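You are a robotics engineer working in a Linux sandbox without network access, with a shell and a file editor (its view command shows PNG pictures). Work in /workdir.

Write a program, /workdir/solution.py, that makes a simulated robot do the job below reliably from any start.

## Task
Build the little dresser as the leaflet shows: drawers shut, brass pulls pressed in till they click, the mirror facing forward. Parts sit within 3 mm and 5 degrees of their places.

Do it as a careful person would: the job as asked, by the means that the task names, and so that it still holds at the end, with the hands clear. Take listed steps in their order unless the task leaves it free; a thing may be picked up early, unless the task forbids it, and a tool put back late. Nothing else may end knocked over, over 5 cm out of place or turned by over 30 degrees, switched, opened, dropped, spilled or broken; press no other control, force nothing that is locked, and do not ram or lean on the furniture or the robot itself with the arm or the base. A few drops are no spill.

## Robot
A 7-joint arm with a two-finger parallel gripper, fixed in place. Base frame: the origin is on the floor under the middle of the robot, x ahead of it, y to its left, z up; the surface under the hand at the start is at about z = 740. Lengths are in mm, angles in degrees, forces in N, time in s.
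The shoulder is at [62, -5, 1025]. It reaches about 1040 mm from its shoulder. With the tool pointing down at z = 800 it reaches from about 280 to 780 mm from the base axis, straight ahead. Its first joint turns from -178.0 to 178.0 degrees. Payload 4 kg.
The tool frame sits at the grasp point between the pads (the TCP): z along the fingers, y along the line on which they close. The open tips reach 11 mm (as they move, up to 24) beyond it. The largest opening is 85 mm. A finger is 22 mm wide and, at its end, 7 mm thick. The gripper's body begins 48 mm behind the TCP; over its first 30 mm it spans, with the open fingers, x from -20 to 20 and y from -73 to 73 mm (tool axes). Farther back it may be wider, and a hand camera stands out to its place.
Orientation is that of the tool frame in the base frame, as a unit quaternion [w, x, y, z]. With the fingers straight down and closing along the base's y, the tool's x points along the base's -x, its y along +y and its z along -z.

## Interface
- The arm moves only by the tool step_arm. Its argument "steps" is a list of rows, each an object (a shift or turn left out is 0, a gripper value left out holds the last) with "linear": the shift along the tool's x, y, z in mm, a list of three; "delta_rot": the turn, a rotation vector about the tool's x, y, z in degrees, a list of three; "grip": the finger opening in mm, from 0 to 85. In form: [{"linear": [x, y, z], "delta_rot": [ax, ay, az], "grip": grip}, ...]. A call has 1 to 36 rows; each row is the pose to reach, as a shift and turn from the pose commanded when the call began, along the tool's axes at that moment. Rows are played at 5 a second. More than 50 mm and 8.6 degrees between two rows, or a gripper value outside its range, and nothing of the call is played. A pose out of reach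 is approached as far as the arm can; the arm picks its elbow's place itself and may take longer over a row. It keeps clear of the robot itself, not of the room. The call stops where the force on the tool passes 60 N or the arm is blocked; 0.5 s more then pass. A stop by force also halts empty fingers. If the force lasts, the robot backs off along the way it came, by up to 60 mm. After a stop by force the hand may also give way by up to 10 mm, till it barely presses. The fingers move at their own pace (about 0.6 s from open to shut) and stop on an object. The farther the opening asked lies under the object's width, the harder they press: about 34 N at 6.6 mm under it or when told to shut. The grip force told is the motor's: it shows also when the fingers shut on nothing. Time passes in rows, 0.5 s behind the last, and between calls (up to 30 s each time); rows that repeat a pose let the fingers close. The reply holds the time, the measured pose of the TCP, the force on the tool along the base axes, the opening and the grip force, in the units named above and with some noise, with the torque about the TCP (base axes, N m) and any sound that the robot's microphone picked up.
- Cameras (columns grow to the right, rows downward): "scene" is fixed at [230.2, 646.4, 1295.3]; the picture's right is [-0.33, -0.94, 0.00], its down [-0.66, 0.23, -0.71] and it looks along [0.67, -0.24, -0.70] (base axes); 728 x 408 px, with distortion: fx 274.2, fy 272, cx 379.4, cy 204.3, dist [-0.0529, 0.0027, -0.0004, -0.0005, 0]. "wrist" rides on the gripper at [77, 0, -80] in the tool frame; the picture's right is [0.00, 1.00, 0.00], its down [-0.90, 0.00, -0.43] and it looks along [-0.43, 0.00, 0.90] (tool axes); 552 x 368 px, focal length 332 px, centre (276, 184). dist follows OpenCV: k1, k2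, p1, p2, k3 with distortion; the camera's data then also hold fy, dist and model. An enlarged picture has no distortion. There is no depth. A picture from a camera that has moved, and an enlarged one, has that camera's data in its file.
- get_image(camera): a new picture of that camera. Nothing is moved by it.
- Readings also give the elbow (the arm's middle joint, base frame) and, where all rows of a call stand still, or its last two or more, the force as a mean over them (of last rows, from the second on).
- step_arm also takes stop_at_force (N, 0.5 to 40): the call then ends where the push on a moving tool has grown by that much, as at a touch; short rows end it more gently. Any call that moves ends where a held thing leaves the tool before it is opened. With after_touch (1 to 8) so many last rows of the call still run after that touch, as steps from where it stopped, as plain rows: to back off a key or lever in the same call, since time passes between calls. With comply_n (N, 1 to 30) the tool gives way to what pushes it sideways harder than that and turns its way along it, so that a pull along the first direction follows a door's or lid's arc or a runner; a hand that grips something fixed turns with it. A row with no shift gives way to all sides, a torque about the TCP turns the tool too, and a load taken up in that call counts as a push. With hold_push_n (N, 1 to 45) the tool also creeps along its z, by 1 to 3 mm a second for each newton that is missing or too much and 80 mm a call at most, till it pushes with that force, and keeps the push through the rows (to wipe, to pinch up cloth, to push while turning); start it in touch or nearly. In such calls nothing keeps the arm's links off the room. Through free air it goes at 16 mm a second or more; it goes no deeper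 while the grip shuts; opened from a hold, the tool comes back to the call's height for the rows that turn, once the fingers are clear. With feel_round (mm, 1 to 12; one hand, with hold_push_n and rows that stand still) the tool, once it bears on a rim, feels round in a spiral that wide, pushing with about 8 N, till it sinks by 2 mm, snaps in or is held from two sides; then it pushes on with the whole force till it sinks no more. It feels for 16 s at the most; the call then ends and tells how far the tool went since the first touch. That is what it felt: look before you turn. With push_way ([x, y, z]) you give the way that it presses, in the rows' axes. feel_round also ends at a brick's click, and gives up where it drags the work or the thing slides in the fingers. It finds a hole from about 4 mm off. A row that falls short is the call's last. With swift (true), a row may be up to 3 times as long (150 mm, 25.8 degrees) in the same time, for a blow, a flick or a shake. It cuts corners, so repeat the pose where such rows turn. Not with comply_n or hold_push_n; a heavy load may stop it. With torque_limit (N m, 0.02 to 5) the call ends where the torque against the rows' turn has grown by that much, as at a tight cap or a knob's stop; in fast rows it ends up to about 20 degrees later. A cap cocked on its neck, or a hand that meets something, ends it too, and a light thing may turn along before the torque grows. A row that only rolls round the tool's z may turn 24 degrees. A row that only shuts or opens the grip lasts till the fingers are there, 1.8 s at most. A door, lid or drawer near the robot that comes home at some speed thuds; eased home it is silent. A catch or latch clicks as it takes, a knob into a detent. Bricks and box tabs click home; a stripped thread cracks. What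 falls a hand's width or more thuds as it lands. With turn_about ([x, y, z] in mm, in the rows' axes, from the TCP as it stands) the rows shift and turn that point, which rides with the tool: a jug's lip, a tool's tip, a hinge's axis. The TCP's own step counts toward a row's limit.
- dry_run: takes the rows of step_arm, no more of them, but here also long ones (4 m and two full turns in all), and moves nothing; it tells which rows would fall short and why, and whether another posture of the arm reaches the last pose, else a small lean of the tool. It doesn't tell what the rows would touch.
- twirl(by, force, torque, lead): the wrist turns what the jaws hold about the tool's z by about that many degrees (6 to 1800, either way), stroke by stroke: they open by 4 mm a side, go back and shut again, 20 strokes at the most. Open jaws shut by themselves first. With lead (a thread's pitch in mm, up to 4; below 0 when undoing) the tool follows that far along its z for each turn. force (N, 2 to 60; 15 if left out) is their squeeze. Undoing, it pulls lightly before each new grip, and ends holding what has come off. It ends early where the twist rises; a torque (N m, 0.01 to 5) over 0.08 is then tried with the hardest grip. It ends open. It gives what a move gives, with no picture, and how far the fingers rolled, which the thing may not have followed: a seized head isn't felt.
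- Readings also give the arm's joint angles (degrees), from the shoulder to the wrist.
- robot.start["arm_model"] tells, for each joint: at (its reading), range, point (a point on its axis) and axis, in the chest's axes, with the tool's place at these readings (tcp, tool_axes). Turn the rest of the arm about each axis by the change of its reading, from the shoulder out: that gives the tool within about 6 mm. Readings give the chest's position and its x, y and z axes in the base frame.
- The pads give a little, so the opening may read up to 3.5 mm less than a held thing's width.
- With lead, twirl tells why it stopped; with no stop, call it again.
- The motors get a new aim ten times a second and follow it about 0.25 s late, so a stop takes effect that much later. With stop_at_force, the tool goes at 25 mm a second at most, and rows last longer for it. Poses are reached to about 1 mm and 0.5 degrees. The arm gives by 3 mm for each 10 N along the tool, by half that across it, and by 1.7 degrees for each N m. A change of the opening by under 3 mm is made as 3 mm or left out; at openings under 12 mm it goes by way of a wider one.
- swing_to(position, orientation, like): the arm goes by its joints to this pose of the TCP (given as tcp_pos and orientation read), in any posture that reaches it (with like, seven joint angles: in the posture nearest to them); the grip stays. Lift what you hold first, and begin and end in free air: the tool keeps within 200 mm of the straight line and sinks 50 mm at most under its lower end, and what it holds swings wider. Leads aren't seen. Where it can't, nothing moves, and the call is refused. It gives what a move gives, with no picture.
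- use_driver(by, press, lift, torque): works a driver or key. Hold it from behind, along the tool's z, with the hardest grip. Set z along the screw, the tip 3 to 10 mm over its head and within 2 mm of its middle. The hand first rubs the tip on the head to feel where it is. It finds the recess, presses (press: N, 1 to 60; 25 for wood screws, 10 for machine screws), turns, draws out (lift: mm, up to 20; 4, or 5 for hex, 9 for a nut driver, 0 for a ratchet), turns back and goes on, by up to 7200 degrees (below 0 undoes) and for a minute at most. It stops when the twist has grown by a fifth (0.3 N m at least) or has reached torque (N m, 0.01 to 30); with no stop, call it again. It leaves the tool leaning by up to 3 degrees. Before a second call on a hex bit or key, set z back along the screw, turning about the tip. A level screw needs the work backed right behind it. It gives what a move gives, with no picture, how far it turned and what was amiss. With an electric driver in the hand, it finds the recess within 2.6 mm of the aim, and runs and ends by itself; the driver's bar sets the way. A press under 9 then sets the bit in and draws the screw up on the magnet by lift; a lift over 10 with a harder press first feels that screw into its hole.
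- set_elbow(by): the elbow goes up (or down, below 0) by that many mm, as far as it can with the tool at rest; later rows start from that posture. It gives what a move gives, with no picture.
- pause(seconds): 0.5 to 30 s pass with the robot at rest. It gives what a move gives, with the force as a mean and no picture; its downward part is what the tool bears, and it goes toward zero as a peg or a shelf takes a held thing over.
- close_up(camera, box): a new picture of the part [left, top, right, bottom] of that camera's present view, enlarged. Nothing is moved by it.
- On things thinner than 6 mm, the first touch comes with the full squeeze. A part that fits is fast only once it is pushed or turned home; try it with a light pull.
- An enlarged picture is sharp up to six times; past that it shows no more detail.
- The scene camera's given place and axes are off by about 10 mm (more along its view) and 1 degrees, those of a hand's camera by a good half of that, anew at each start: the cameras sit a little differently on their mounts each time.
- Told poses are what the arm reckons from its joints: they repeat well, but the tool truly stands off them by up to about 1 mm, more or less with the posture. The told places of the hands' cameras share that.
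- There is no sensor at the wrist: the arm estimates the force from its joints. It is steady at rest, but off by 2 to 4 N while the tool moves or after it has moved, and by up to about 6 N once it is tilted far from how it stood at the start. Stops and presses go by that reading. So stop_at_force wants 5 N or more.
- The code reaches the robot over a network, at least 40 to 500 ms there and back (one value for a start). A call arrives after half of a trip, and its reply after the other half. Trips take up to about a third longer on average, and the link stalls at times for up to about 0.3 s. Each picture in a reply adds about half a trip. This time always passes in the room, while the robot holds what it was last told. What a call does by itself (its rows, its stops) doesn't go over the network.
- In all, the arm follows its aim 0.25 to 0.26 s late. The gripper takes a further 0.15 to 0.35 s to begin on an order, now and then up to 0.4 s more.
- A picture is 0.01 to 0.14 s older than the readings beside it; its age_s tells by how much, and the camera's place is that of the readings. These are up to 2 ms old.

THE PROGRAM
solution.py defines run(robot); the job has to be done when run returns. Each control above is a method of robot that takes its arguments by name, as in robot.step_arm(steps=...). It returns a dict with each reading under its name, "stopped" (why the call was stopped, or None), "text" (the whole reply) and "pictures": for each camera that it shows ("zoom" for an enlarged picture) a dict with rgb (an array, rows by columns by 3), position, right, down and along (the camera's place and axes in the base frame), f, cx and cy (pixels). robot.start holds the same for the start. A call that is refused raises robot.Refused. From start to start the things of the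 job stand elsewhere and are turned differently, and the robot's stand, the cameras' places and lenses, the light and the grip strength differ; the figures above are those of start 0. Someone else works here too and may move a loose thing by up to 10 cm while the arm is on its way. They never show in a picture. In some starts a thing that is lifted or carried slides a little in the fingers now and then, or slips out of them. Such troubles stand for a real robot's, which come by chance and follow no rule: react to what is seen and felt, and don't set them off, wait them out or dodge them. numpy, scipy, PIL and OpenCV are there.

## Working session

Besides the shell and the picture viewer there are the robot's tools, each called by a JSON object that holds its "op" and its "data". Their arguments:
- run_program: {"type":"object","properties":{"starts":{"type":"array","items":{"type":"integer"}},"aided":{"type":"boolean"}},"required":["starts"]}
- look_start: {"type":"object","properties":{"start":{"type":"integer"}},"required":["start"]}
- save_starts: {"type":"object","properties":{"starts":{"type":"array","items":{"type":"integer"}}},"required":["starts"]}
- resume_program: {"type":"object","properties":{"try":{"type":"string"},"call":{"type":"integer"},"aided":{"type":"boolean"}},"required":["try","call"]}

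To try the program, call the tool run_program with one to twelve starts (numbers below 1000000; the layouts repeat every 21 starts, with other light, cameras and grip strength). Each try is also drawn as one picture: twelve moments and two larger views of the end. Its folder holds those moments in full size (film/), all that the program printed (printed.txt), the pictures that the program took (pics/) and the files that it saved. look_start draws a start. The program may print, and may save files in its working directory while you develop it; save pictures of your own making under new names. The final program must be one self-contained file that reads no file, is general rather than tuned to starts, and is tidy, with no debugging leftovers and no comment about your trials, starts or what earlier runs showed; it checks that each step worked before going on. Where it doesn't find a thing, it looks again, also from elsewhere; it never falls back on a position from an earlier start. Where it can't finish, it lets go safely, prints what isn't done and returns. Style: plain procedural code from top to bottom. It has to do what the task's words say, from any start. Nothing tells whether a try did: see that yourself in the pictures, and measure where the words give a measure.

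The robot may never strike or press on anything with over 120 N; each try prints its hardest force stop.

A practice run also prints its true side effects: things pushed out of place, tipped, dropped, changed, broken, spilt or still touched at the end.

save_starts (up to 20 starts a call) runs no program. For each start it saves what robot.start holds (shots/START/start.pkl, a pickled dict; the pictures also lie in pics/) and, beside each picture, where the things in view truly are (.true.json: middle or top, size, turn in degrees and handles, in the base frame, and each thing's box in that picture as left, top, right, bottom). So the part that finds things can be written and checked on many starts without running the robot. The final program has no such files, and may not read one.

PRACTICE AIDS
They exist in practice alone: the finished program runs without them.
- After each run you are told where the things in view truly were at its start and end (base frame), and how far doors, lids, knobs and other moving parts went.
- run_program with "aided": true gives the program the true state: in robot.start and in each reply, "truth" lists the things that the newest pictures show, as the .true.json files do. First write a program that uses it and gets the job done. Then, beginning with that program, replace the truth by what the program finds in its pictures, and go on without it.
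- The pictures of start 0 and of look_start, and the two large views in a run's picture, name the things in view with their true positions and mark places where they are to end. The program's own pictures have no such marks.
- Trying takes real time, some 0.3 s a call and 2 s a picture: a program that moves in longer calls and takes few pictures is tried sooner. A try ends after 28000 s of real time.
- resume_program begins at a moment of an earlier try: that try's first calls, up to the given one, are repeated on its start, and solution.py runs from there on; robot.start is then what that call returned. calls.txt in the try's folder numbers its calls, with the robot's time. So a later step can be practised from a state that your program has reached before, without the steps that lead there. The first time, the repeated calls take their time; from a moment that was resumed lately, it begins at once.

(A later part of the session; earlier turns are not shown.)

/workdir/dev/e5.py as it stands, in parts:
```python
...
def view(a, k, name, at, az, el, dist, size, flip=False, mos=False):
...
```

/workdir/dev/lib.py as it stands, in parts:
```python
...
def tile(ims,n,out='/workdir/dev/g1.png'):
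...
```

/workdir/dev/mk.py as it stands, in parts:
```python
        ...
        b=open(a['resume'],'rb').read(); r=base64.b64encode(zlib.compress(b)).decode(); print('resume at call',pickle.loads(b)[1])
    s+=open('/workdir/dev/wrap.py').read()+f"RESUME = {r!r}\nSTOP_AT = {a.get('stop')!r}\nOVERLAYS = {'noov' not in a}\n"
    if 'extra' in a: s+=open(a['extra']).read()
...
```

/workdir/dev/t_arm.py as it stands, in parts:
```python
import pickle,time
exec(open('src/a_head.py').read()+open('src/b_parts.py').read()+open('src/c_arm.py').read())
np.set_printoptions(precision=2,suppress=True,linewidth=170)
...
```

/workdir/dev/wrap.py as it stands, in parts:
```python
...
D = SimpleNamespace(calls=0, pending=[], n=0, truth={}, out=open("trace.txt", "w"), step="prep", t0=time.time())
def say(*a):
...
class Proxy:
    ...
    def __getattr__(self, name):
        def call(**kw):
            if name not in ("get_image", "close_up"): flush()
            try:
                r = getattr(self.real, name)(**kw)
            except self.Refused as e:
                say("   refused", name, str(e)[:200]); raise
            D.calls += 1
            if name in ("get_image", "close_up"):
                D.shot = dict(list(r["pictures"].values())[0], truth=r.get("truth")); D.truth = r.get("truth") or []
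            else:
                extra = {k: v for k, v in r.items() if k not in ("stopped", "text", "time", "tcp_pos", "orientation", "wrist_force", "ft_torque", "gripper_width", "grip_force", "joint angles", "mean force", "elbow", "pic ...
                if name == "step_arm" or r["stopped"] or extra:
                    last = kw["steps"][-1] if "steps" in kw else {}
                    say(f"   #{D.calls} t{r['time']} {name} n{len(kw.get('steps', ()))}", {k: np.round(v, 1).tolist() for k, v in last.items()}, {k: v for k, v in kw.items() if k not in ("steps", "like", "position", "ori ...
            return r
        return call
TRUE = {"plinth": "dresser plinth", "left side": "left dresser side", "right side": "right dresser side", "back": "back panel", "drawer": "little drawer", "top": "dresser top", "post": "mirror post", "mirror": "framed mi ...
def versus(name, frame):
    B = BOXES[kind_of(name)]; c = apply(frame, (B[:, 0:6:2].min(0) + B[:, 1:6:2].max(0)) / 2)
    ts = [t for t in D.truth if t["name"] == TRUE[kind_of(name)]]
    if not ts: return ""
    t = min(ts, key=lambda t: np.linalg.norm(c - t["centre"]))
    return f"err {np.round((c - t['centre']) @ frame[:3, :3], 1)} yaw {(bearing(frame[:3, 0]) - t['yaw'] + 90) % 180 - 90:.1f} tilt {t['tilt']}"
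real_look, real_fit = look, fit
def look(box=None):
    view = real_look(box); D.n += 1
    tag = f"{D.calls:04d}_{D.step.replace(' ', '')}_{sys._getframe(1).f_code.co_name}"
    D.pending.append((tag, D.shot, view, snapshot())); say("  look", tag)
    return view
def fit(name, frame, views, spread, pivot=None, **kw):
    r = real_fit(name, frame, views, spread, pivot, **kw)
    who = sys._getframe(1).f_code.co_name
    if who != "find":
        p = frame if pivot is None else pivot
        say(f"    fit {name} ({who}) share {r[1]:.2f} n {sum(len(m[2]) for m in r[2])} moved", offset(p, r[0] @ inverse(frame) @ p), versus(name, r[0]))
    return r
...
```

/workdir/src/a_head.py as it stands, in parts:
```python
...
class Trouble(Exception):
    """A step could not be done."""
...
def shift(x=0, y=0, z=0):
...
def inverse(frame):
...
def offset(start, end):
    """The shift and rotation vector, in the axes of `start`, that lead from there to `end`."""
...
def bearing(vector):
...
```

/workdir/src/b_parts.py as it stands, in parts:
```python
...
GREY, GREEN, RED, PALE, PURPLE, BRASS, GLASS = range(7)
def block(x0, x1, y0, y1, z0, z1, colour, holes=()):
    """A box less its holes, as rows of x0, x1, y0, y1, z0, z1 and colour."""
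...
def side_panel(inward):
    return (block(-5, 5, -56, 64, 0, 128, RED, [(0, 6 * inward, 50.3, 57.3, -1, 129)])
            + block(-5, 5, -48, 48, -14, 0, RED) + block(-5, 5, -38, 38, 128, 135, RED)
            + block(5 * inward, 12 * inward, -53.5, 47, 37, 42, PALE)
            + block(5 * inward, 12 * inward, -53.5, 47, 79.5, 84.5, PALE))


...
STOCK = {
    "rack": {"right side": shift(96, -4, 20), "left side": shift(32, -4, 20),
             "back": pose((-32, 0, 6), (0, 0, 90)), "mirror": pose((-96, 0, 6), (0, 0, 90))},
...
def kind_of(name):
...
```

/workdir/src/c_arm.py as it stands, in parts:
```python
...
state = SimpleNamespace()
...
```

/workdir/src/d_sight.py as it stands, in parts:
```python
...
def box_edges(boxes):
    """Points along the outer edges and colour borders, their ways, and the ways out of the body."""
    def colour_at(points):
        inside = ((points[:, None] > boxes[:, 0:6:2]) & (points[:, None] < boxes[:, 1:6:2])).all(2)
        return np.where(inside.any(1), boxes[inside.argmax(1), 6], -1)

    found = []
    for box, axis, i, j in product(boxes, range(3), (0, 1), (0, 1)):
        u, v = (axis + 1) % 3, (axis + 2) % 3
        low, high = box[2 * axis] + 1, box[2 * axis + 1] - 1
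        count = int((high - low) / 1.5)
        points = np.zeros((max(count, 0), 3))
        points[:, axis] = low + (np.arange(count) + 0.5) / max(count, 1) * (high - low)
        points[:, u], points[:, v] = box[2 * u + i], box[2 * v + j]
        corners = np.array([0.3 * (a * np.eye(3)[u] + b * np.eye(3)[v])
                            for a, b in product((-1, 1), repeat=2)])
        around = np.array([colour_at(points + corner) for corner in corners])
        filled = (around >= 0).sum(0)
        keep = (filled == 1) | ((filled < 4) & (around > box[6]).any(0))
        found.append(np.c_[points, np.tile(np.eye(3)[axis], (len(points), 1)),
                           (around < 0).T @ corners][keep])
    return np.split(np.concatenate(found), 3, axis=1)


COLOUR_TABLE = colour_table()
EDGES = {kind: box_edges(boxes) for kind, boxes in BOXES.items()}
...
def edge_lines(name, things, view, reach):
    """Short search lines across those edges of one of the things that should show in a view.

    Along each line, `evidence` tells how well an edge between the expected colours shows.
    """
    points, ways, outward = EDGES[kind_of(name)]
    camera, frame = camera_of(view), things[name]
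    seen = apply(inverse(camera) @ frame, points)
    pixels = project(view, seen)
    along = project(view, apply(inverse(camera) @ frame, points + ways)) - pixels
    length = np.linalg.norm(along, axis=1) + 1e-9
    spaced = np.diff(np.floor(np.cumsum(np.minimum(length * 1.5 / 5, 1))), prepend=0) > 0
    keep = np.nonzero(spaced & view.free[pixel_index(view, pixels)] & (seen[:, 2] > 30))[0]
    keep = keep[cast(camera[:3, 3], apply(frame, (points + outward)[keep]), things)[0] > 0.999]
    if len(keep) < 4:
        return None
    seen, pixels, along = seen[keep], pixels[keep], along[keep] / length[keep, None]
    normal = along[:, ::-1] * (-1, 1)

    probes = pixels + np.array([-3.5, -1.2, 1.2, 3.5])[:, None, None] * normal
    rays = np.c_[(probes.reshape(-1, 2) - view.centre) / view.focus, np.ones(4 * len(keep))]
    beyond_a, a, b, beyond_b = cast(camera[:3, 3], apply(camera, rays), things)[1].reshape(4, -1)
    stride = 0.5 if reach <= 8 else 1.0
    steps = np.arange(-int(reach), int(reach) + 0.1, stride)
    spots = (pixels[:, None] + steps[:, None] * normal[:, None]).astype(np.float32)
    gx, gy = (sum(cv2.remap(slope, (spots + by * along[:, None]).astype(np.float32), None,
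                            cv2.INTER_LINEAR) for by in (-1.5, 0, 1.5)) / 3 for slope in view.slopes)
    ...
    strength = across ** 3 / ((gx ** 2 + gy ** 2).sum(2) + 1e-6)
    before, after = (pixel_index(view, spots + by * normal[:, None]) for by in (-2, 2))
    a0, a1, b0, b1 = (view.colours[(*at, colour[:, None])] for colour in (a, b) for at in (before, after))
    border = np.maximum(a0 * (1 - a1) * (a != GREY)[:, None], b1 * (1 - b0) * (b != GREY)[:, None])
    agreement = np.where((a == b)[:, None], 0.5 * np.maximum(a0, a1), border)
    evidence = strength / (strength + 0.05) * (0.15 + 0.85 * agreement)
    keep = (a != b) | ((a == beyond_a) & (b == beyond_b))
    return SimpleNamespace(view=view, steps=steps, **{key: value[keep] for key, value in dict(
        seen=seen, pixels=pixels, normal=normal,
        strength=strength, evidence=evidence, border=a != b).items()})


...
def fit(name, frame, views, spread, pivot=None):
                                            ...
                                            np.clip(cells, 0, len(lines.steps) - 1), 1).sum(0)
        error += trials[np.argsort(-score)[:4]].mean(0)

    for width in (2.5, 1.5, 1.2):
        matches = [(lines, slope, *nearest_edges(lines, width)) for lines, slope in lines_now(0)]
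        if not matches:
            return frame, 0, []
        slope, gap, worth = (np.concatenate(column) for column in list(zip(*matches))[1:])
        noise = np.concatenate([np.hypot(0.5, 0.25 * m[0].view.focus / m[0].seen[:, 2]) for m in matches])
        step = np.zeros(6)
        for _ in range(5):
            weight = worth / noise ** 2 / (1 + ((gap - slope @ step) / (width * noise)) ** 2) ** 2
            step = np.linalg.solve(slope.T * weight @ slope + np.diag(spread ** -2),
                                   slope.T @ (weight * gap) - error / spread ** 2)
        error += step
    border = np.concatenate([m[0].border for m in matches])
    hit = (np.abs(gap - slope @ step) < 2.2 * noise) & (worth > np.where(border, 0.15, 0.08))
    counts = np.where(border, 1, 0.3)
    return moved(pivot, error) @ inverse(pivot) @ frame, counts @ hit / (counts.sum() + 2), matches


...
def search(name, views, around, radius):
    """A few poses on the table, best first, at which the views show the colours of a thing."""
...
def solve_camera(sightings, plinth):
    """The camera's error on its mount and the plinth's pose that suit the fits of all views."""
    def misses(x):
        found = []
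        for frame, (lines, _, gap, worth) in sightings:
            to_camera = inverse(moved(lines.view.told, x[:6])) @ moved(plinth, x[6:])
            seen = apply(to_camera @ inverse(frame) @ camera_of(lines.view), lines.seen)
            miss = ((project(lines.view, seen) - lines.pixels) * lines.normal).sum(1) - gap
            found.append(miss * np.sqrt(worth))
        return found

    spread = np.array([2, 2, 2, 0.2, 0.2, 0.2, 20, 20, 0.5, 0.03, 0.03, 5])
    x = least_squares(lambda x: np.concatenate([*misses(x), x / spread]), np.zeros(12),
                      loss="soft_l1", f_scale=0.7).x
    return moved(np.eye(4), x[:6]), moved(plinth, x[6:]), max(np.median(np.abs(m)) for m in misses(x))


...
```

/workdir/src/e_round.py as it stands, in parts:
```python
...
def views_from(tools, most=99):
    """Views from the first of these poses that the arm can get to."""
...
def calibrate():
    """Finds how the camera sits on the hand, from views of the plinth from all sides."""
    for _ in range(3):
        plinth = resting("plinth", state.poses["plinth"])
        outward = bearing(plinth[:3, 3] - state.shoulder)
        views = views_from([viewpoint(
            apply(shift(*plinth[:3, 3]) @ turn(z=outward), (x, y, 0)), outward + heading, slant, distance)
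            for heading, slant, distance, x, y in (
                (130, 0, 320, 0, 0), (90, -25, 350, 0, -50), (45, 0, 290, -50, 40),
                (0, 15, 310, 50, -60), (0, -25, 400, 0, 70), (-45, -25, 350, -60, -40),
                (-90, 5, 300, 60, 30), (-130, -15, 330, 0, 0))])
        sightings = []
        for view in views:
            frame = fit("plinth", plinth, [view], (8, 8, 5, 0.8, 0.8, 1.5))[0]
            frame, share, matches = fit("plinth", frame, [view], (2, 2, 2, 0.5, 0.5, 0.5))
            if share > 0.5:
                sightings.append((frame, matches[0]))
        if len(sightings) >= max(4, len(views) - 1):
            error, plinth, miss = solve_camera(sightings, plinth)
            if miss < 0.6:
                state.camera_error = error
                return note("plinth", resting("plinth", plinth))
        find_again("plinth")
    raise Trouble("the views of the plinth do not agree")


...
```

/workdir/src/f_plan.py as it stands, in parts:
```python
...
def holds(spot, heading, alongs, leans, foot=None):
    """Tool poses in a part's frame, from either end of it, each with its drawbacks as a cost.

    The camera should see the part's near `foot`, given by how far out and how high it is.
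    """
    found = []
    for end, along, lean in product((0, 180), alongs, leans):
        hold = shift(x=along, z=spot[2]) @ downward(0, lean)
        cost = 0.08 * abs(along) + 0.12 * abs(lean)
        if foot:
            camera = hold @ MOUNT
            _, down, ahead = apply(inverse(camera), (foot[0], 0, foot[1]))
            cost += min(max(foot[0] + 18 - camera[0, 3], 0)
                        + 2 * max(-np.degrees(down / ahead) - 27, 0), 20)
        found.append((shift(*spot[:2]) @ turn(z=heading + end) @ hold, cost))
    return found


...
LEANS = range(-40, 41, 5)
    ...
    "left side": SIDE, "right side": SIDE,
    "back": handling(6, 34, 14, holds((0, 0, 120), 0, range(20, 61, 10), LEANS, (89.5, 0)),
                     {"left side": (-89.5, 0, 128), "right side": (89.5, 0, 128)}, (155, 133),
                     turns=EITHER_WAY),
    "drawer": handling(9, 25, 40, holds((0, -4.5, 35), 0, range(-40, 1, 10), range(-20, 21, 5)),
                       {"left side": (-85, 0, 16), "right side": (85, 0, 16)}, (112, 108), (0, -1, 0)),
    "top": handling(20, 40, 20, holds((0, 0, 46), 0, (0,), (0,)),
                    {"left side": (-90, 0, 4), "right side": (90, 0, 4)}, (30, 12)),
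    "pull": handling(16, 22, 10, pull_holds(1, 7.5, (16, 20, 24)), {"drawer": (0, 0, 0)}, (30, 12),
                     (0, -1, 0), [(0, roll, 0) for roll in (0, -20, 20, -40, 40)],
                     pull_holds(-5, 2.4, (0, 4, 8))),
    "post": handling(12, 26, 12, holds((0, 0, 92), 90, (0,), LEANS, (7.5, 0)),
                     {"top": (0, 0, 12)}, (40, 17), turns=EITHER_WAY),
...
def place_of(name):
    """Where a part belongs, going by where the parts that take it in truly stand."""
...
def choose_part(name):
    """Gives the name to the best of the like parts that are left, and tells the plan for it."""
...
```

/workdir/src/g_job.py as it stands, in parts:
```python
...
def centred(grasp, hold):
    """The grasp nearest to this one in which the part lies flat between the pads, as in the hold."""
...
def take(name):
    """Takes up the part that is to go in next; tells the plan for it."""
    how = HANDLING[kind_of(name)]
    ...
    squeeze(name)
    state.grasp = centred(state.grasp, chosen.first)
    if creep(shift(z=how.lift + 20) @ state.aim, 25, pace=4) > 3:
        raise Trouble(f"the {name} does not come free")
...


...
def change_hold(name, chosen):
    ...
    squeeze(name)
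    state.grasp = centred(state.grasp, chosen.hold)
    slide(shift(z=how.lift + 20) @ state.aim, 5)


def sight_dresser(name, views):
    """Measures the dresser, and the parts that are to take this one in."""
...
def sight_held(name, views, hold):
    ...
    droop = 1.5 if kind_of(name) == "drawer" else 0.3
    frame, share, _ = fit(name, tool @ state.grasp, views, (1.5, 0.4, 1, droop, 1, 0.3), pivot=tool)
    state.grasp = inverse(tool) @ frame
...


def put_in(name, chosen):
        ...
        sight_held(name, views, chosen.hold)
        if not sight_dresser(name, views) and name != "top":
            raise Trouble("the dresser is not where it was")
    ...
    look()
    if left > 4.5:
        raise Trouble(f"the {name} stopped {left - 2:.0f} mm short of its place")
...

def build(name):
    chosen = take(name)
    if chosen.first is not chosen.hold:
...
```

View /workdir/dev/g1.png

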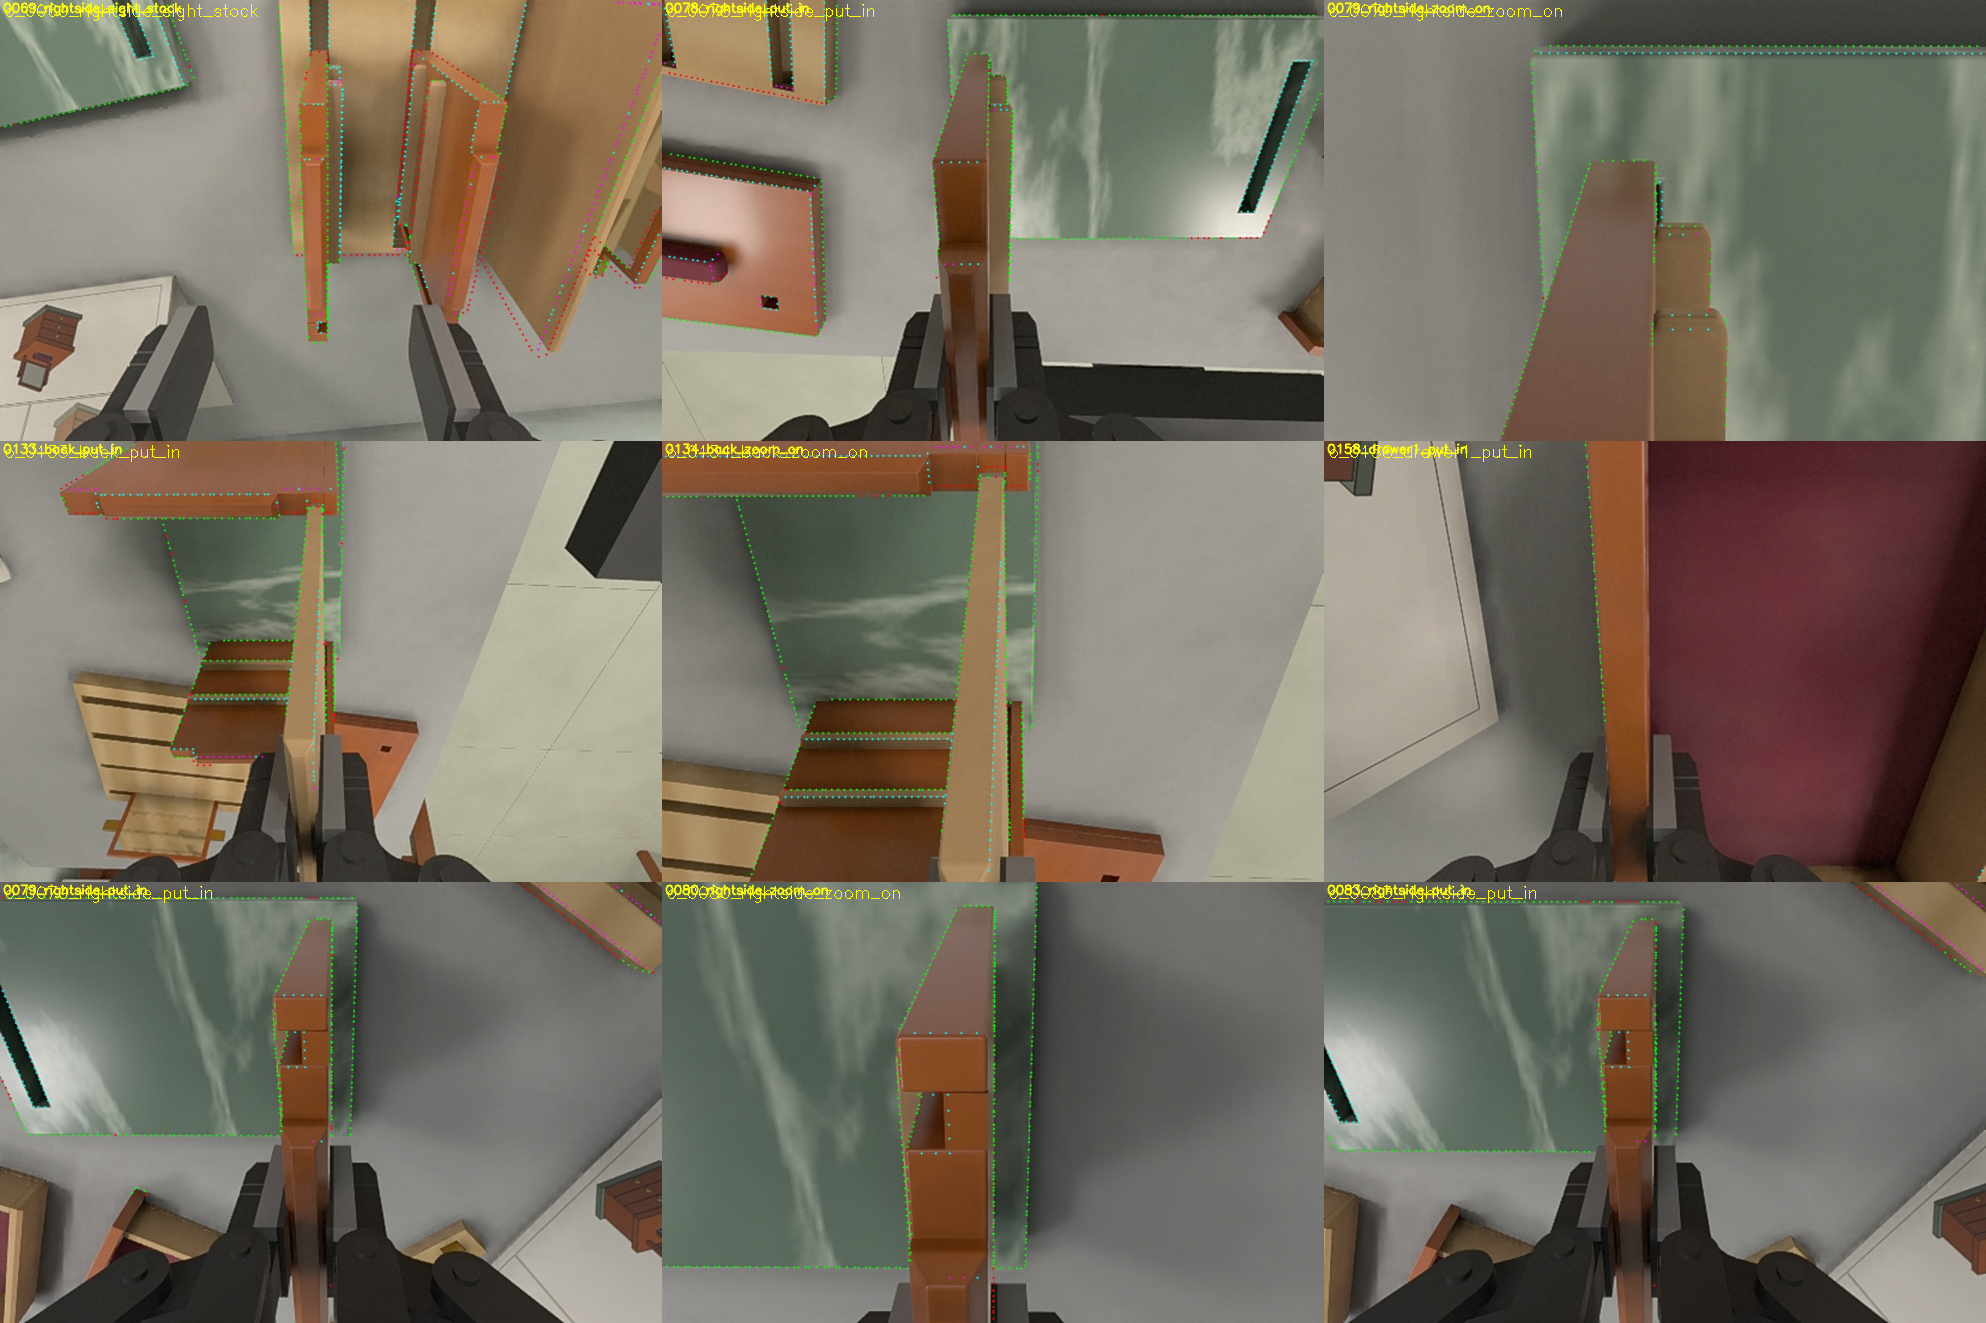

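```bash
cd /workdir && cat > dev/ed.py <<'E'
def sub(path, *pairs):
    path='/workdir/'+path; s=open(path).read()
    for a,b in zip(pairs[::2],pairs[1::2]):
        assert s.count(a)==1,(path,s.count(a),a)
        s=s.replace(a,b)
    open(path,'w').write(s)
def redef(path,name,text):
    import re
    path='/workdir/'+path; s=open(path).read()
    m=re.search(r'^def %s\(.*?(?=^\S|\Z)'%name,s,re.S|re.M); assert m,name
    m2=re.compile(r'^(?=\S)',re.M).search(s,m.start()+1); end=m2.start() if m2 else len(s)
    open(path,'w').write(s[:m.start()]+(text.strip('\n')+'\n\n\n' if text else '')+s[end:])
E
python3 - <<'E'
exec(open('/workdir/dev/ed.py').read())
sub('src/d_sight.py',
'''    """Points along the outer edges and colour borders, their ways, and the ways out of the body."""''',
'''    """Points on the outer edges and colour borders: places, ways, ways out, and edge numbers."""''',
'''        found.append(np.c_[points, np.tile(np.eye(3)[axis], (len(points), 1)),
                           (around < 0).T @ corners][keep])
    return np.split(np.concatenate(found), 3, axis=1)''',
'''        found.append(np.c_[points, np.tile(np.eye(3)[axis], (len(points), 1)),
                           (around < 0).T @ corners][keep])
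    points, ways, outward = np.split(np.concatenate(found), 3, axis=1)
    numbers = np.unique(np.c_[points * (1 - ways), outward].round(1), axis=0, return_inverse=True)[1]
    return points, ways, outward, numbers.ravel()''',
'''    points, ways, outward = EDGES[kind_of(name)]
''','''    points, ways, outward, numbers = EDGES[kind_of(name)]
''',
'''    seen, pixels, along = seen[keep], pixels[keep], along[keep] / length[keep, None]
''','''    seen, pixels, along = seen[keep], pixels[keep], along[keep] / length[keep, None]
    edge = numbers[keep] + 1000 * list(things).index(name)
''',
'''        seen=seen, pixels=pixels, normal=normal,
''','''        seen=seen, pixels=pixels, normal=normal, edge=edge,
''',
'''        noise = np.concatenate([np.hypot(0.5, 0.25 * m[0].view.focus / m[0].seen[:, 2]) for m in matches])
        step = np.zeros(6)
        for _ in range(5):
            weight = worth / noise ** 2 / (1 + ((gap - slope @ step) / (width * noise)) ** 2) ** 2
            step = np.linalg.solve(slope.T * weight @ slope + np.diag(spread ** -2),
                                   slope.T @ (weight * gap) - error / spread ** 2)
        error += step
''','''        scale = np.concatenate([m[0].view.focus / m[0].seen[:, 2] for m in matches])
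        noise = np.hypot(0.5, 0.25 * scale)
        # Each edge may be off as a whole, by its rounding or its lighting.
        edge = np.unique(np.concatenate([m[0].edge for m in matches]), return_inverse=True)[1]
        terms = np.c_[slope, np.eye(edge.max() + 1)[edge] * np.hypot(0.2, 0.2 * scale)[:, None]]
        firmness = np.r_[spread ** -2, np.ones(edge.max() + 1)]
        step = np.zeros(6)
        for _ in range(5):
            weight = 4 * worth / (1 + ((gap - slope @ step) / (width * noise)) ** 2) ** 2
            step = np.linalg.solve(terms.T * weight @ terms + np.diag(firmness), terms.T @ (weight * gap)
                                   - firmness * np.pad(error, (0, edge.max() + 1)))[:6]
        error += step
''',
'''    spread = np.array([2, 2, 2, 0.2, 0.2, 0.2, 20,''','''    spread = np.array([3, 3, 3, 0.3, 0.3, 0.3, 20,''')
sub('src/b_parts.py','shift(96, -4, 20), "left side": shift(32, -4, 20)','shift(96, -2, 20), "left side": shift(32, -2, 20)',
'''+ block(-5, 5, -38, 38, 128, 135, RED)
''','''+ block(-5, 5, -38, 38, 128, 133, RED)
            + block(-3, 3, -36, 36, 133, 135, RED)
''')
sub('src/e_round.py','''                (-90, 5, 300, 60, 30), (-130, -15, 330, 0, 0))])''','''                (-90, 5, 300, 60, 30), (-130, -15, 330, 0, 0), (-60, -20, 200, -30, -50),
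                (0, -20, 190, 50, 40), (60, -20, 200, -40, 50))])''',
"(8, 8, 5, 0.8, 0.8, 1.5)","(9, 9, 5, 0.8, 0.8, 1.5)")
sub('src/f_plan.py','''    The camera should see the part's near `foot`, given by how far out and how high it is.
''','''    The camera should see the part's near `foot`: how far out and how high that is, and how far
    out the camera has to be for it.
''','max(foot[0] + 18 - camera[0, 3], 0)','max(foot[2] - camera[0, 3], 0)','(60, 0)','(60, 0, 78)','(89.5, 0))','(89.5, 0, 107))','(7.5, 0)','(7.5, 0, 30)','(66, 0)','(66, 0, 84)',
'''holds((0, -4.5, 35), 0, range(-40, 1, 10), range(-20, 21, 5)),
                       {"left side": (-85, 0, 16), "right side": (85, 0, 16)}, (112, 108), (0, -1, 0)),''',
'''holds((0, -4.5, 35), 0, range(-20, 21, 10), LEANS[3:-3], (80, 32, 0)),
                       {"left side": (-85, 0, 16), "right side": (85, 0, 16)}, (110,), (0, -1, 0)),''',
'(30, 12)),\n    "pull"','(25, 11)),\n    "pull"')
sub('src/g_job.py','''    state.grasp = centred(state.grasp, chosen.first)
''','''    state.grasp = state.taken = centred(state.grasp, chosen.first)
''','''    state.grasp = centred(state.grasp, chosen.hold)
''','''    state.grasp = state.taken = centred(state.grasp, chosen.hold)
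''','''fit(name, tool @ state.grasp, views, (1.5, 0.4, 1, droop, 1, 0.3), pivot=tool)''','''fit(name, tool @ state.taken, views, (1.2, 0.7, 0.6, droop, 0.5, 0.3), pivot=tool)''',
'''        if not sight_dresser(name, views) and name != "top":''','''        if kind_of(name) not in BULKY and not sight_dresser(name, views):''',
'''    if left > 4.5:''','''    if left > 5:''',
'''def build(name):
''','''BULKY = ("drawer", "top")


def preview(name):
    """Measures the dresser from near the pose in which a bulky part will hide it."""
    above = place_of(name) @ shift(y=35 * (name != "top"), z=40 * (name != "top") + 60) @ choose_part(name).hold
    if not sight_dresser(name, views_from([shift(z=up) @ above for up in (30, 0, 60)], 1)):
        raise Trouble("the dresser is not where it was")


def build(name):
    if kind_of(name) in BULKY:
        preview(name)
''')
sub('dev/wrap.py','''                extra = {k: v for k, v in r.items() if k not in (''','''                extra = {k: v for k, v in r.items() if not k.startswith(("joints allow", "stopped in")) and k not in (''',
'''                if name == "step_arm" or r["stopped"] or extra:
                    last = kw["steps"][-1] if "steps" in kw else {}
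                    say(f"   #{D.calls} t{r['time']} {name} n{len(kw.get('steps', ()))}", {k: np.round(v, 1).tolist() for k, v in last.items()}, {k: v for k, v in kw.items() if k not in ("steps", "like", "position", "orientation")}, "->", r["tcp_pos"], "F", r["wrist_force"], "w", r["gripper_width"], r["grip_force"], r["stopped"] or "", extra or "")
''','''                last = kw["steps"][-1] if "steps" in kw else {}
                f = np.array(r["wrist_force"]); who = sys._getframe(1)
                while who.f_code.co_name in ("slide", "creep", "grip", "swing", "settle", "travel", "go_to"): who = who.f_back
                loud = r["stopped"] or extra or np.abs(f).max() > 3.5
                if name == "step_arm" or loud:
                    say(("!" if loud else " ") + f"#{D.calls} {who.f_code.co_name}", name if not last else f"g{last['grip']}" if "grip" in last else np.round(last["linear"], 1), "at", r["tcp_pos"], "F", np.round(f).astype(int), "w", r["gripper_width"], (r["stopped"] or "").replace("the force on the tool changed by as much as was asked", "touch")[:60].split(";")[0], extra or "")
''',
'''; say("  look", tag)''','',
'''        say(f"    fit {name} ({who}) share {r[1]:.2f} n {sum(len(m[2]) for m in r[2])} moved", offset(p, r[0] @ inverse(frame) @ p), versus(name, r[0]))''',
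'''        say(f" v{D.calls} {name} {who[-6:]} {r[1]:.2f}/{sum(len(m[2]) for m in r[2])}", *np.round(offset(p, r[0] @ inverse(frame) @ p), 1), versus(name, r[0]))''',
'''f"err {np.round((c - t['centre']) @ frame[:3, :3], 1)} yaw {(bearing(frame[:3, 0]) - t['yaw'] + 90) % 180 - 90:.1f} tilt {t['tilt']}"''',
'''"e " + " ".join(map(str, np.round([*((c - t['centre']) @ frame[:3, :3]), (bearing(frame[:3, 0]) - t['yaw'] + 90) % 180 - 90], 1))) + (f" tilt {t['tilt']}" if t['tilt'] % 90 else "")''')
E
python3 dev/mk.py
```

```text
1425 lines
```

{"op": "run_program", "data": {"starts": [0,5], "aided": true}}

```text
start 0: the program ran to its end; ended at 574 s after 248 calls; force stops 0; side effects: dc top is still touched; picture: runs/013_start0/film.png
truly, at the start (base frame, mm): dresser plinth middle [467.0, 203.0, 751.0], turned 93.0 degrees; left dresser side middle [592.0, 455.0, 821.0], turned -99.0 degrees; right dresser side middle [584.0, 398.0, 821.0], turned -99.0 degrees; back panel middle [601.0, 526.0, 810.0], turned -9.0 degrees; little drawer middle [344.0, -77.0, 760.0], turned -102.0 degrees; little drawer middle [505.0, -41.0, 760.0], turned -95.0 degrees; little drawer middle [435.0, -302.0, 760.0], turned -168.0 degrees; dresser top middle [370.0, 519.0, 758.0], turned 82.0 degrees; mirror post middle [602.0, -209.0, 793.0], turned -114.0 degrees; mirror post middle [582.0, -254.0, 793.0], turned -114.0 degrees; framed mirror middle [610.0, 585.0, 796.0], turned -9.0 degrees; brass pull middle [617.0, 44.0, 755.0], turned -91.0 degrees; brass pull middle [616.0, 4.0, 755.0], turned -91.0 degrees; brass pull middle [615.0, -36.0, 755.0], turned -91.0 degrees; post holder middle [592.0, -231.0, 748.0], turned -114.0 degrees; knob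 holder middle [616.0, 4.0, 746.0], turned -91.0 degrees
truly, at the end (base frame, mm): dresser plinth middle [467.0, 203.0, 751.0], turned 93.0 degrees; left dresser side middle [467.0, 116.0, 822.0], turned 93.0 degrees; right dresser side middle [459.0, 289.0, 822.0], turned 93.0 degrees; back panel middle [414.0, 199.0, 825.0], turned 93.0 degrees; little drawer middle [477.0, 202.0, 866.0], turned 93.0 degrees; little drawer middle [476.0, 202.0, 782.0], turned 93.0 degrees; dresser top middle [371.0, 519.0, 758.0], turned 82.0 degrees; framed mirror middle [610.0, 585.0, 796.0], turned -9.0 degrees; panel rack middle [596.0, 490.0, 750.0], turned -99.0 degrees
FAILED at top Trouble('the fingers stand 22.1 mm apart on the top')
calls 248 real 828 s

start 5: the program ran to its end; ended at 671 s after 286 calls; force stops 0; side effects: dc knob0 is still touched; dc top is still touched; picture: runs/013_start5/film.png
truly, at the start (base frame, mm): dresser plinth middle [432.0, -27.0, 751.0], turned 25.0 degrees; left dresser side middle [567.0, 210.0, 821.0], turned -95.0 degrees; right dresser side middle [563.0, 153.0, 821.0], turned -95.0 degrees; back panel middle [571.0, 281.0, 810.0], turned -5.0 degrees; little drawer middle [318.0, -283.0, 760.0], turned -89.0 degrees; little drawer middle [479.0, -275.0, 760.0], turned -97.0 degrees; little drawer middle [465.0, -477.0, 760.0], turned 172.0 degrees; dresser top middle [345.0, 332.0, 758.0], turned 79.0 degrees; mirror post middle [670.0, -283.0, 793.0], turned -60.0 degrees; mirror post middle [695.0, -326.0, 793.0], turned -60.0 degrees; framed mirror middle [576.0, 341.0, 796.0], turned -5.0 degrees; brass pull middle [695.0, -117.0, 755.0], turned -114.0 degrees; brass pull middle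 [662.0, -190.0, 755.0], turned -114.0 degrees; panel rack middle [568.0, 245.0, 750.0], turned -95.0 degrees; knob holder middle [679.0, -154.0, 746.0], turned -114.0 degrees; dresser leaflet middle [835.0, -98.0, 873.0], turned -90.0 degrees
truly, at the end (base frame, mm): dresser plinth middle [432.0, -27.0, 751.0], turned 25.0 degrees; left dresser side middle [351.0, -58.0, 824.0], turned 25.0 degrees; right dresser side middle [508.0, 16.0, 824.0], turned 25.0 degrees; back panel middle [408.0, 24.0, 826.0], turned 25.0 degrees; little drawer middle [435.0, -34.0, 783.0], turned 25.0 degrees; little drawer middle [436.0, -34.0, 826.0], turned 25.0 degrees; dresser top middle [430.0, -22.0, 909.0], turned 25.0 degrees; mirror post middle [670.0, -283.0, 793.0], turned -60.0 degrees; mirror post middle [695.0, -326.0, 793.0], turned -60.0 degrees; framed mirror middle [576.0, 341.0, 796.0], turned -5.0 degrees; brass pull middle [463.0, -95.0, 787.0], turned 24.0 degrees; knob holder middle [679.0, -154.0, 746.0], turned -114.0 degrees; post holder middle [683.0, -304.0, 748.0], turned -60.0 degrees; dresser leaflet middle [835.0, -98.0, 873.0], turned -90.0 degrees; panel rack middle [568.0, 245.0, 750.0], turned -95.0 degrees
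FAILED at pull 1 Trouble('the pull 1 stopped 6 mm short of its place')
calls 286 real 876 s
```

```bash
cd /workdir && grep -h -E "^==|camera|placed" runs/013_start0/trace.txt; sed -n '/== drawer 3/,/Traceback/p' runs/013_start0/trace.txt; echo;  grep -h -E "camera|placed" runs/013_start5/trace.txt; sed -n '/== top/,/Traceback/p' runs/013_start5/trace.txt
```

```text
camera [ 5.39 -6.25  1.87 -0.19  0.24  0.21]
== right side from call 72, real 207 s
   placed right side [ 0.06  0.31 -0.18 -0.14  0.02  0.05]
== left side from call 96, real 272 s
   placed left side [ 0.23 -0.19  0.15 -0.05 -0.22 -0.13]
== back from call 121, real 337 s
   placed back [-0.34  0.12 -0.08  0.03  0.12 -0.03]
== drawer 1 from call 150, real 434 s
   placed drawer 1 [-0.18 -0.14  0.69 -0.51 -0.16 -0.05]
== drawer 2 from call 181, real 556 s
   placed drawer 2 [-0.17  0.07  0.75 -0.22 -0.05 -0.04]
== drawer 3 from call 208, real 675 s
   placed drawer 3 [ 0.73  0.09  0.78 -0.5  -0.16 -0.14]
== top from call 238, real 809 s
== drawer 3 from call 208, real 675 s
 v211 plinth resser 0.90/370 -0.6 -0.1 -0.2 0.1 0.0 -0.0 e -1.1 -1.7 -2.0 -0.0
 v211 left side resser 0.88/138 0.0 0.1 0.0 0.0 0.0 0.1 e -1.1 -1.2 -1.3 0.0
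 v211 right side resser 0.00/0 0.0 0.0 0.0 0.0 -0.0 -0.0 e -0.0 -0.7 -1.8 -0.0
 #212 take g60 at [492.5, 224.2, 1009.9] F [ 0 -1 -1] w 60.8  
 v218 drawer 3 refine 0.92/391 0.0 1.1 -1.3 -0.2 0.0 -0.1 e -1.0 0.4 -1.4 -0.0
 #219 take g25 at [282.2, -115.9, 842.3] F [0 0 1] w 24.8  
 #220 take [ 0.4 -1.  75.7] at [289.6, -84.9, 773.8] F [ 1 -2  0] w 24.3  
 #221 squeeze g0 at [289.8, -85.0, 773.9] F [ 2 -2  2] w 9.1  
 #222 take [-25.4   0.  -54.4] at [290.2, -85.0, 833.5] F [-1  0  0] w 8.8  
 v230 drawer 3 t_held 0.76/406 0.5 -0.5 -1.4 -0.2 -0.3 0.0 e 0.3 -0.6 -1.3 -0.2
 #231 put_in [-0.7 -3.   1.1] at [634.4, 229.7, 881.5] F [ 0  0 -1] w 8.8  
 #232 put_in [  0.  -49.1   0.1] at [585.6, 227.1, 881.3] F [-1 -1 -1] w 8.8  
 #233 put_in [  0.  -49.1   0.1] at [536.7, 224.4, 881.4] F [ 0  0 -1] w 8.8  
 #234 put_in [  0.  -11.9   0. ] at [525.7, 224.0, 882.4] F [ 2  0 -2] w 8.8  
 #236 let_go g25 at [524.8, 224.2, 881.3] F [-2 -1 -1] w 24.8  
 #237 let_go [  0.   0. -75.] at [523.4, 255.5, 949.9] F [-1 -1 -2] w 24.8  
 v238 plinth resser 0.83/566 -1.2 -0.0 0.0 0.2 0.1 -0.0 e -2.3 -1.7 -2.0 -0.1
 v238 left side resser 0.67/28 0.0 0.4 0.0 -0.1 0.0 -0.0 e -2.1 -0.9 -1.0 -0.1
 v238 right side resser 0.84/198 0.0 -0.1 0.0 0.0 0.0 0.0 e -1.1 -1.1 -2.0 -0.0
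 v238 drawer 3 check 0.98/250 0.5 -0.6 0.8 -0.5 0.1 0.2 e 0.5 -0.4 -0.9 -0.2
   placed drawer 3 [ 0.73  0.09  0.78 -0.5  -0.16 -0.14]
== top from call 238, real 809 s
 v241 plinth resser 0.85/484 1.0 0.4 0.3 -0.0 -0.1 0.0 e -1.3 -1.3 -1.7 -0.1
 v241 left side resser 0.90/63 0.1 -0.2 -0.0 0.0 0.4 0.0 e -0.6 -0.7 -0.9 -0.0
 v241 right side resser 0.86/51 0.1 0.6 0.0 -0.1 0.2 0.0 e 0.2 -0.0 -1.6 0.0
 #242 take g60 at [468.0, 201.5, 1023.5] F [ 0 -1  0] w 60.8  
 v245 top refine 0.82/231 -0.4 -0.5 -0.7 -0.0 -0.0 -0.0 e 0.5 0.3 -0.7 0.2
 #246 take g40 at [369.6, 520.1, 861.1] F [ 0 -1  0] w 39.7  
 #247 take [-0.6 -0.3 75.3] at [369.2, 518.7, 785.2] F [1 0 0] w 39.7  
 #248 squeeze g0 at [369.2, 518.7, 785.4] F [ 0 -1  2] w 22.1  
Traceback (most recent call last):

camera [ 4.93  3.25  2.15 -0.06 -0.2  -0.32]
   placed right side [ 0.34  0.06  0.08  0.01 -0.07 -0.09]
   placed left side [0.3  0.33 0.01 0.17 0.   0.02]
   placed back [ 0.15  0.08 -0.26  0.13  0.18 -0.2 ]
   placed drawer 1 [-0.09  0.07  0.39 -0.33 -0.13 -0.11]
   placed drawer 2 [ 0.03 -0.25 -0.17 -0.52 -0.09  0.06]
   placed drawer 3 [-0.19 -0.08 -0.52 -0.95  0.46 -0.01]
   placed top [ 0.82  1.12 -0.17  0.17  0.72 -0.33]
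== top from call 223, real 711 s
 v226 plinth resser 0.78/399 0.1 0.3 0.2 -0.0 -0.1 0.1 e 1.6 -0.4 1.6 0.4
 v226 left side resser 0.82/49 0.1 0.0 -0.0 -0.0 0.4 -0.0 e 1.3 0.8 1.1 0.6
 v226 right side resser 0.68/16 -0.1 -0.0 -0.0 0.0 -0.2 -0.2 e 0.3 0.3 3.4 0.4
 #227 take g60 at [432.2, -26.0, 1027.5] F [2 2 0] w 60.9  
 v231 top refine 0.82/224 0.7 0.4 0.7 0.0 -0.1 -0.1 e 1.2 0.8 0.7 0.2
 #232 take g40 at [345.0, 332.7, 861.2] F [1 1 0] w 40.9  
 #233 take [ 0.3 -1.1 74.2] at [343.7, 332.7, 786.6] F [ 1  2 -1] w 40.9  
 #234 squeeze g0 at [343.6, 333.1, 786.8] F [ 0  3 -1] w 22.0  
!#235 take [  0.   0. -40.] at [343.8, 333.0, 827.0] F [-1  1 -4] w 22.0  
!#236 put_in swing_to at [333.5, 318.7, 1000.7] F [ 1  1 -4] w 22.0  
!#238 put_in swing_to at [431.9, -26.1, 1000.3] F [-1  1 -4] w 22.0  
 v242 top t_held 0.83/271 0.1 -0.4 -0.1 -0.5 0.0 -0.1 e 0.9 0.9 0.6 0.3
 #243 put_in [-0.   0.2 13.8] at [432.1, -26.0, 949.3] F [ 0  1 -3] w 22.0  
 v245 top t_held 0.82/266 0.1 -0.3 -0.1 -0.4 0.0 -0.2 e 0.8 0.9 0.0 0.3
 #246 put_in [0.  0.  2.3] at [432.3, -26.2, 947.1] F [ 0  0 -2] w 22.0  
 #247 put_in [ 0.   0.1 11. ] at [432.3, -25.6, 937.2] F [-1  2  0] w 22.0  
 #249 let_go g40 at [432.0, -26.1, 936.0] F [0 2 0] w 40.3  
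 #250 let_go [  0.  -0. -75.] at [432.3, -26.8, 1010.8] F [ 1  2 -2] w 40.3  
 v251 plinth resser 0.86/215 0.1 0.5 -1.1 -0.0 0.1 0.3 e 1.7 0.1 0.6 0.7
 v251 left side resser 0.00/0 0.0 0.0 -0.0 -0.0 -0.0 0.0 e 1.4 0.9 0.1 0.9
 v251 right side resser 0.00/0 -0.0 0.0 0.0 0.0 0.0 0.0 e 0.5 1.2 2.3 0.6
 v251 top check 0.84/219 -0.1 0.0 -0.3 0.0 0.1 0.0 e 0.7 0.6 0.4 0.4
   placed top [ 0.82  1.12 -0.17  0.17  0.72 -0.33]
== pull 1 from call 251, real 788 s
 #252 take g60 at [432.3, -26.8, 1010.8] F [ 1  3 -2] w 60.3  
 v257 pull holder refine 0.86/247 0.6 -0.2 0.4 -0.0 -0.0 0.1 e 0.2 0.3 0.4 -0.0
 v258 pull 1 _stock 0.59/90 -0.4 -0.4 -0.0 0.0 -0.0 0.2 e 0.2 0.3 0.4 0.2
 #259 take g22 at [693.3, -116.4, 852.2] F [ 0  2 -1] w 21.5  
 #260 take [ 1.2  0.1 74.4] at [691.9, -115.5, 777.9] F [0 1 0] w 21.5  
 #261 squeeze g0 at [691.9, -115.5, 777.9] F [0 1 0] w 15.9  
 #262 take [  0.  -0. -30.] at [691.6, -115.0, 807.5] F [ 0  1 -1] w 15.9  
 #267 change_hold [ 0.2  0.2 17.4] at [465.4, -467.4, 782.9] F [0 2 0] w 15.9  
!#268 change_hold [-0.  0. 15.] at [465.8, -467.5, 770.6] F [0 2 5] w 15.9  
!#269 change_hold [ 0.   0.  -0.7] at [466.0, -467.7, 770.7] F [1 1 4] w 15.9  
 #270 change_hold g20 at [465.9, -467.3, 769.0] F [0 2 0] w 20.0  
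 #272 change_hold [11.6 -0.2  1.6] at [465.9, -455.7, 767.7] F [-1  3  1] w 19.7  
!#274 squeeze g0 at [465.9, -455.6, 767.7] F [0 4 0] w 15.9  
 #275 change_hold [ -8.3  -0.2 -28.8] at [465.6, -455.2, 797.3] F [0 3 0] w 15.9  
 v280 pull 1 t_held 0.32/40 -2.3 -0.0 -0.3 -0.0 -0.2 -0.0 e 0.8 0.9 0.8 -0.1
 v280 plinth resser 0.51/178 -1.2 1.1 -0.0 0.0 -0.0 -0.8 e 0.5 1.2 0.6 -0.1
 v280 drawer 1 resser 0.60/10 -0.0 -0.0 -0.0 0.0 -0.0 0.0 e 0.3 2.2 0.7 -0.2
 #281 put_in [-16.1   2.1   6.2] at [472.8, -114.2, 802.5] F [ 0  1 -1] w 15.9  
 v283 pull 1 t_held 0.31/50 -2.3 0.0 -0.5 0.0 -0.3 -0.0 e 0.7 1.2 0.9 -0.1
 v283 plinth resser 0.57/314 0.5 -1.4 0.2 -0.0 -0.0 -0.3 e 1.0 -0.2 0.8 -0.4
 v283 drawer 1 resser 0.97/70 -0.2 -0.5 0.2 -0.0 0.0 0.0 e 0.5 0.4 1.0 -0.5
 #284 put_in [-0.7  0.2 -0.6] at [472.2, -114.2, 803.2] F [ 3 -1 -2] w 15.9  
!#285 put_in [-11.6   0.    3.2] at [470.7, -110.1, 806.0] F [  7 -11   2] w 15.9  
Traceback (most recent call last):
```

```bash
cd /workdir/runs/013_start5; ls o_02[3-9]*; python3 ../../dev/grid.py ../../dev/g1.png 3 0.6 o_0241*.jpg o_0251*.jpg o_0258*.jpg o_0273*.jpg o_0279* o_0280* o_0282* o_0283* o_0286*; tail -12 calls.txt | cut -c1-200
```

```text
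o_0231_top_sight_stock.jpg
o_0241_top_put_in.jpg
o_0242_top_zoom_on.jpg
o_0244_top_put_in.jpg
o_0245_top_zoom_on.jpg
o_0248_top_put_in.jpg
o_0251_top_check.jpg
o_0257_pull1_sight_stock.jpg
o_0258_pull1_zoom_on.jpg
o_0266_pull1_change_hold.jpg
o_0271_pull1_change_hold.jpg
o_0273_pull1_change_hold.jpg
o_0279_pull1_put_in.jpg
o_0280_pull1_zoom_on.jpg
o_0282_pull1_put_in.jpg
o_0283_pull1_zoom_on.jpg
o_0286_pull1_put_in.jpg
275 650.4 s step_arm
276 655.3 s swing_to
277 660.2 s swing_to
278 661.6 s pause
279 661.9 s get_image
280 662.3 s close_up
281 665.0 s step_arm
282 665.3 s get_image
283 665.7 s close_up
284 667.5 s step_arm
285 670.5 s step_arm
286 670.7 s get_image
```

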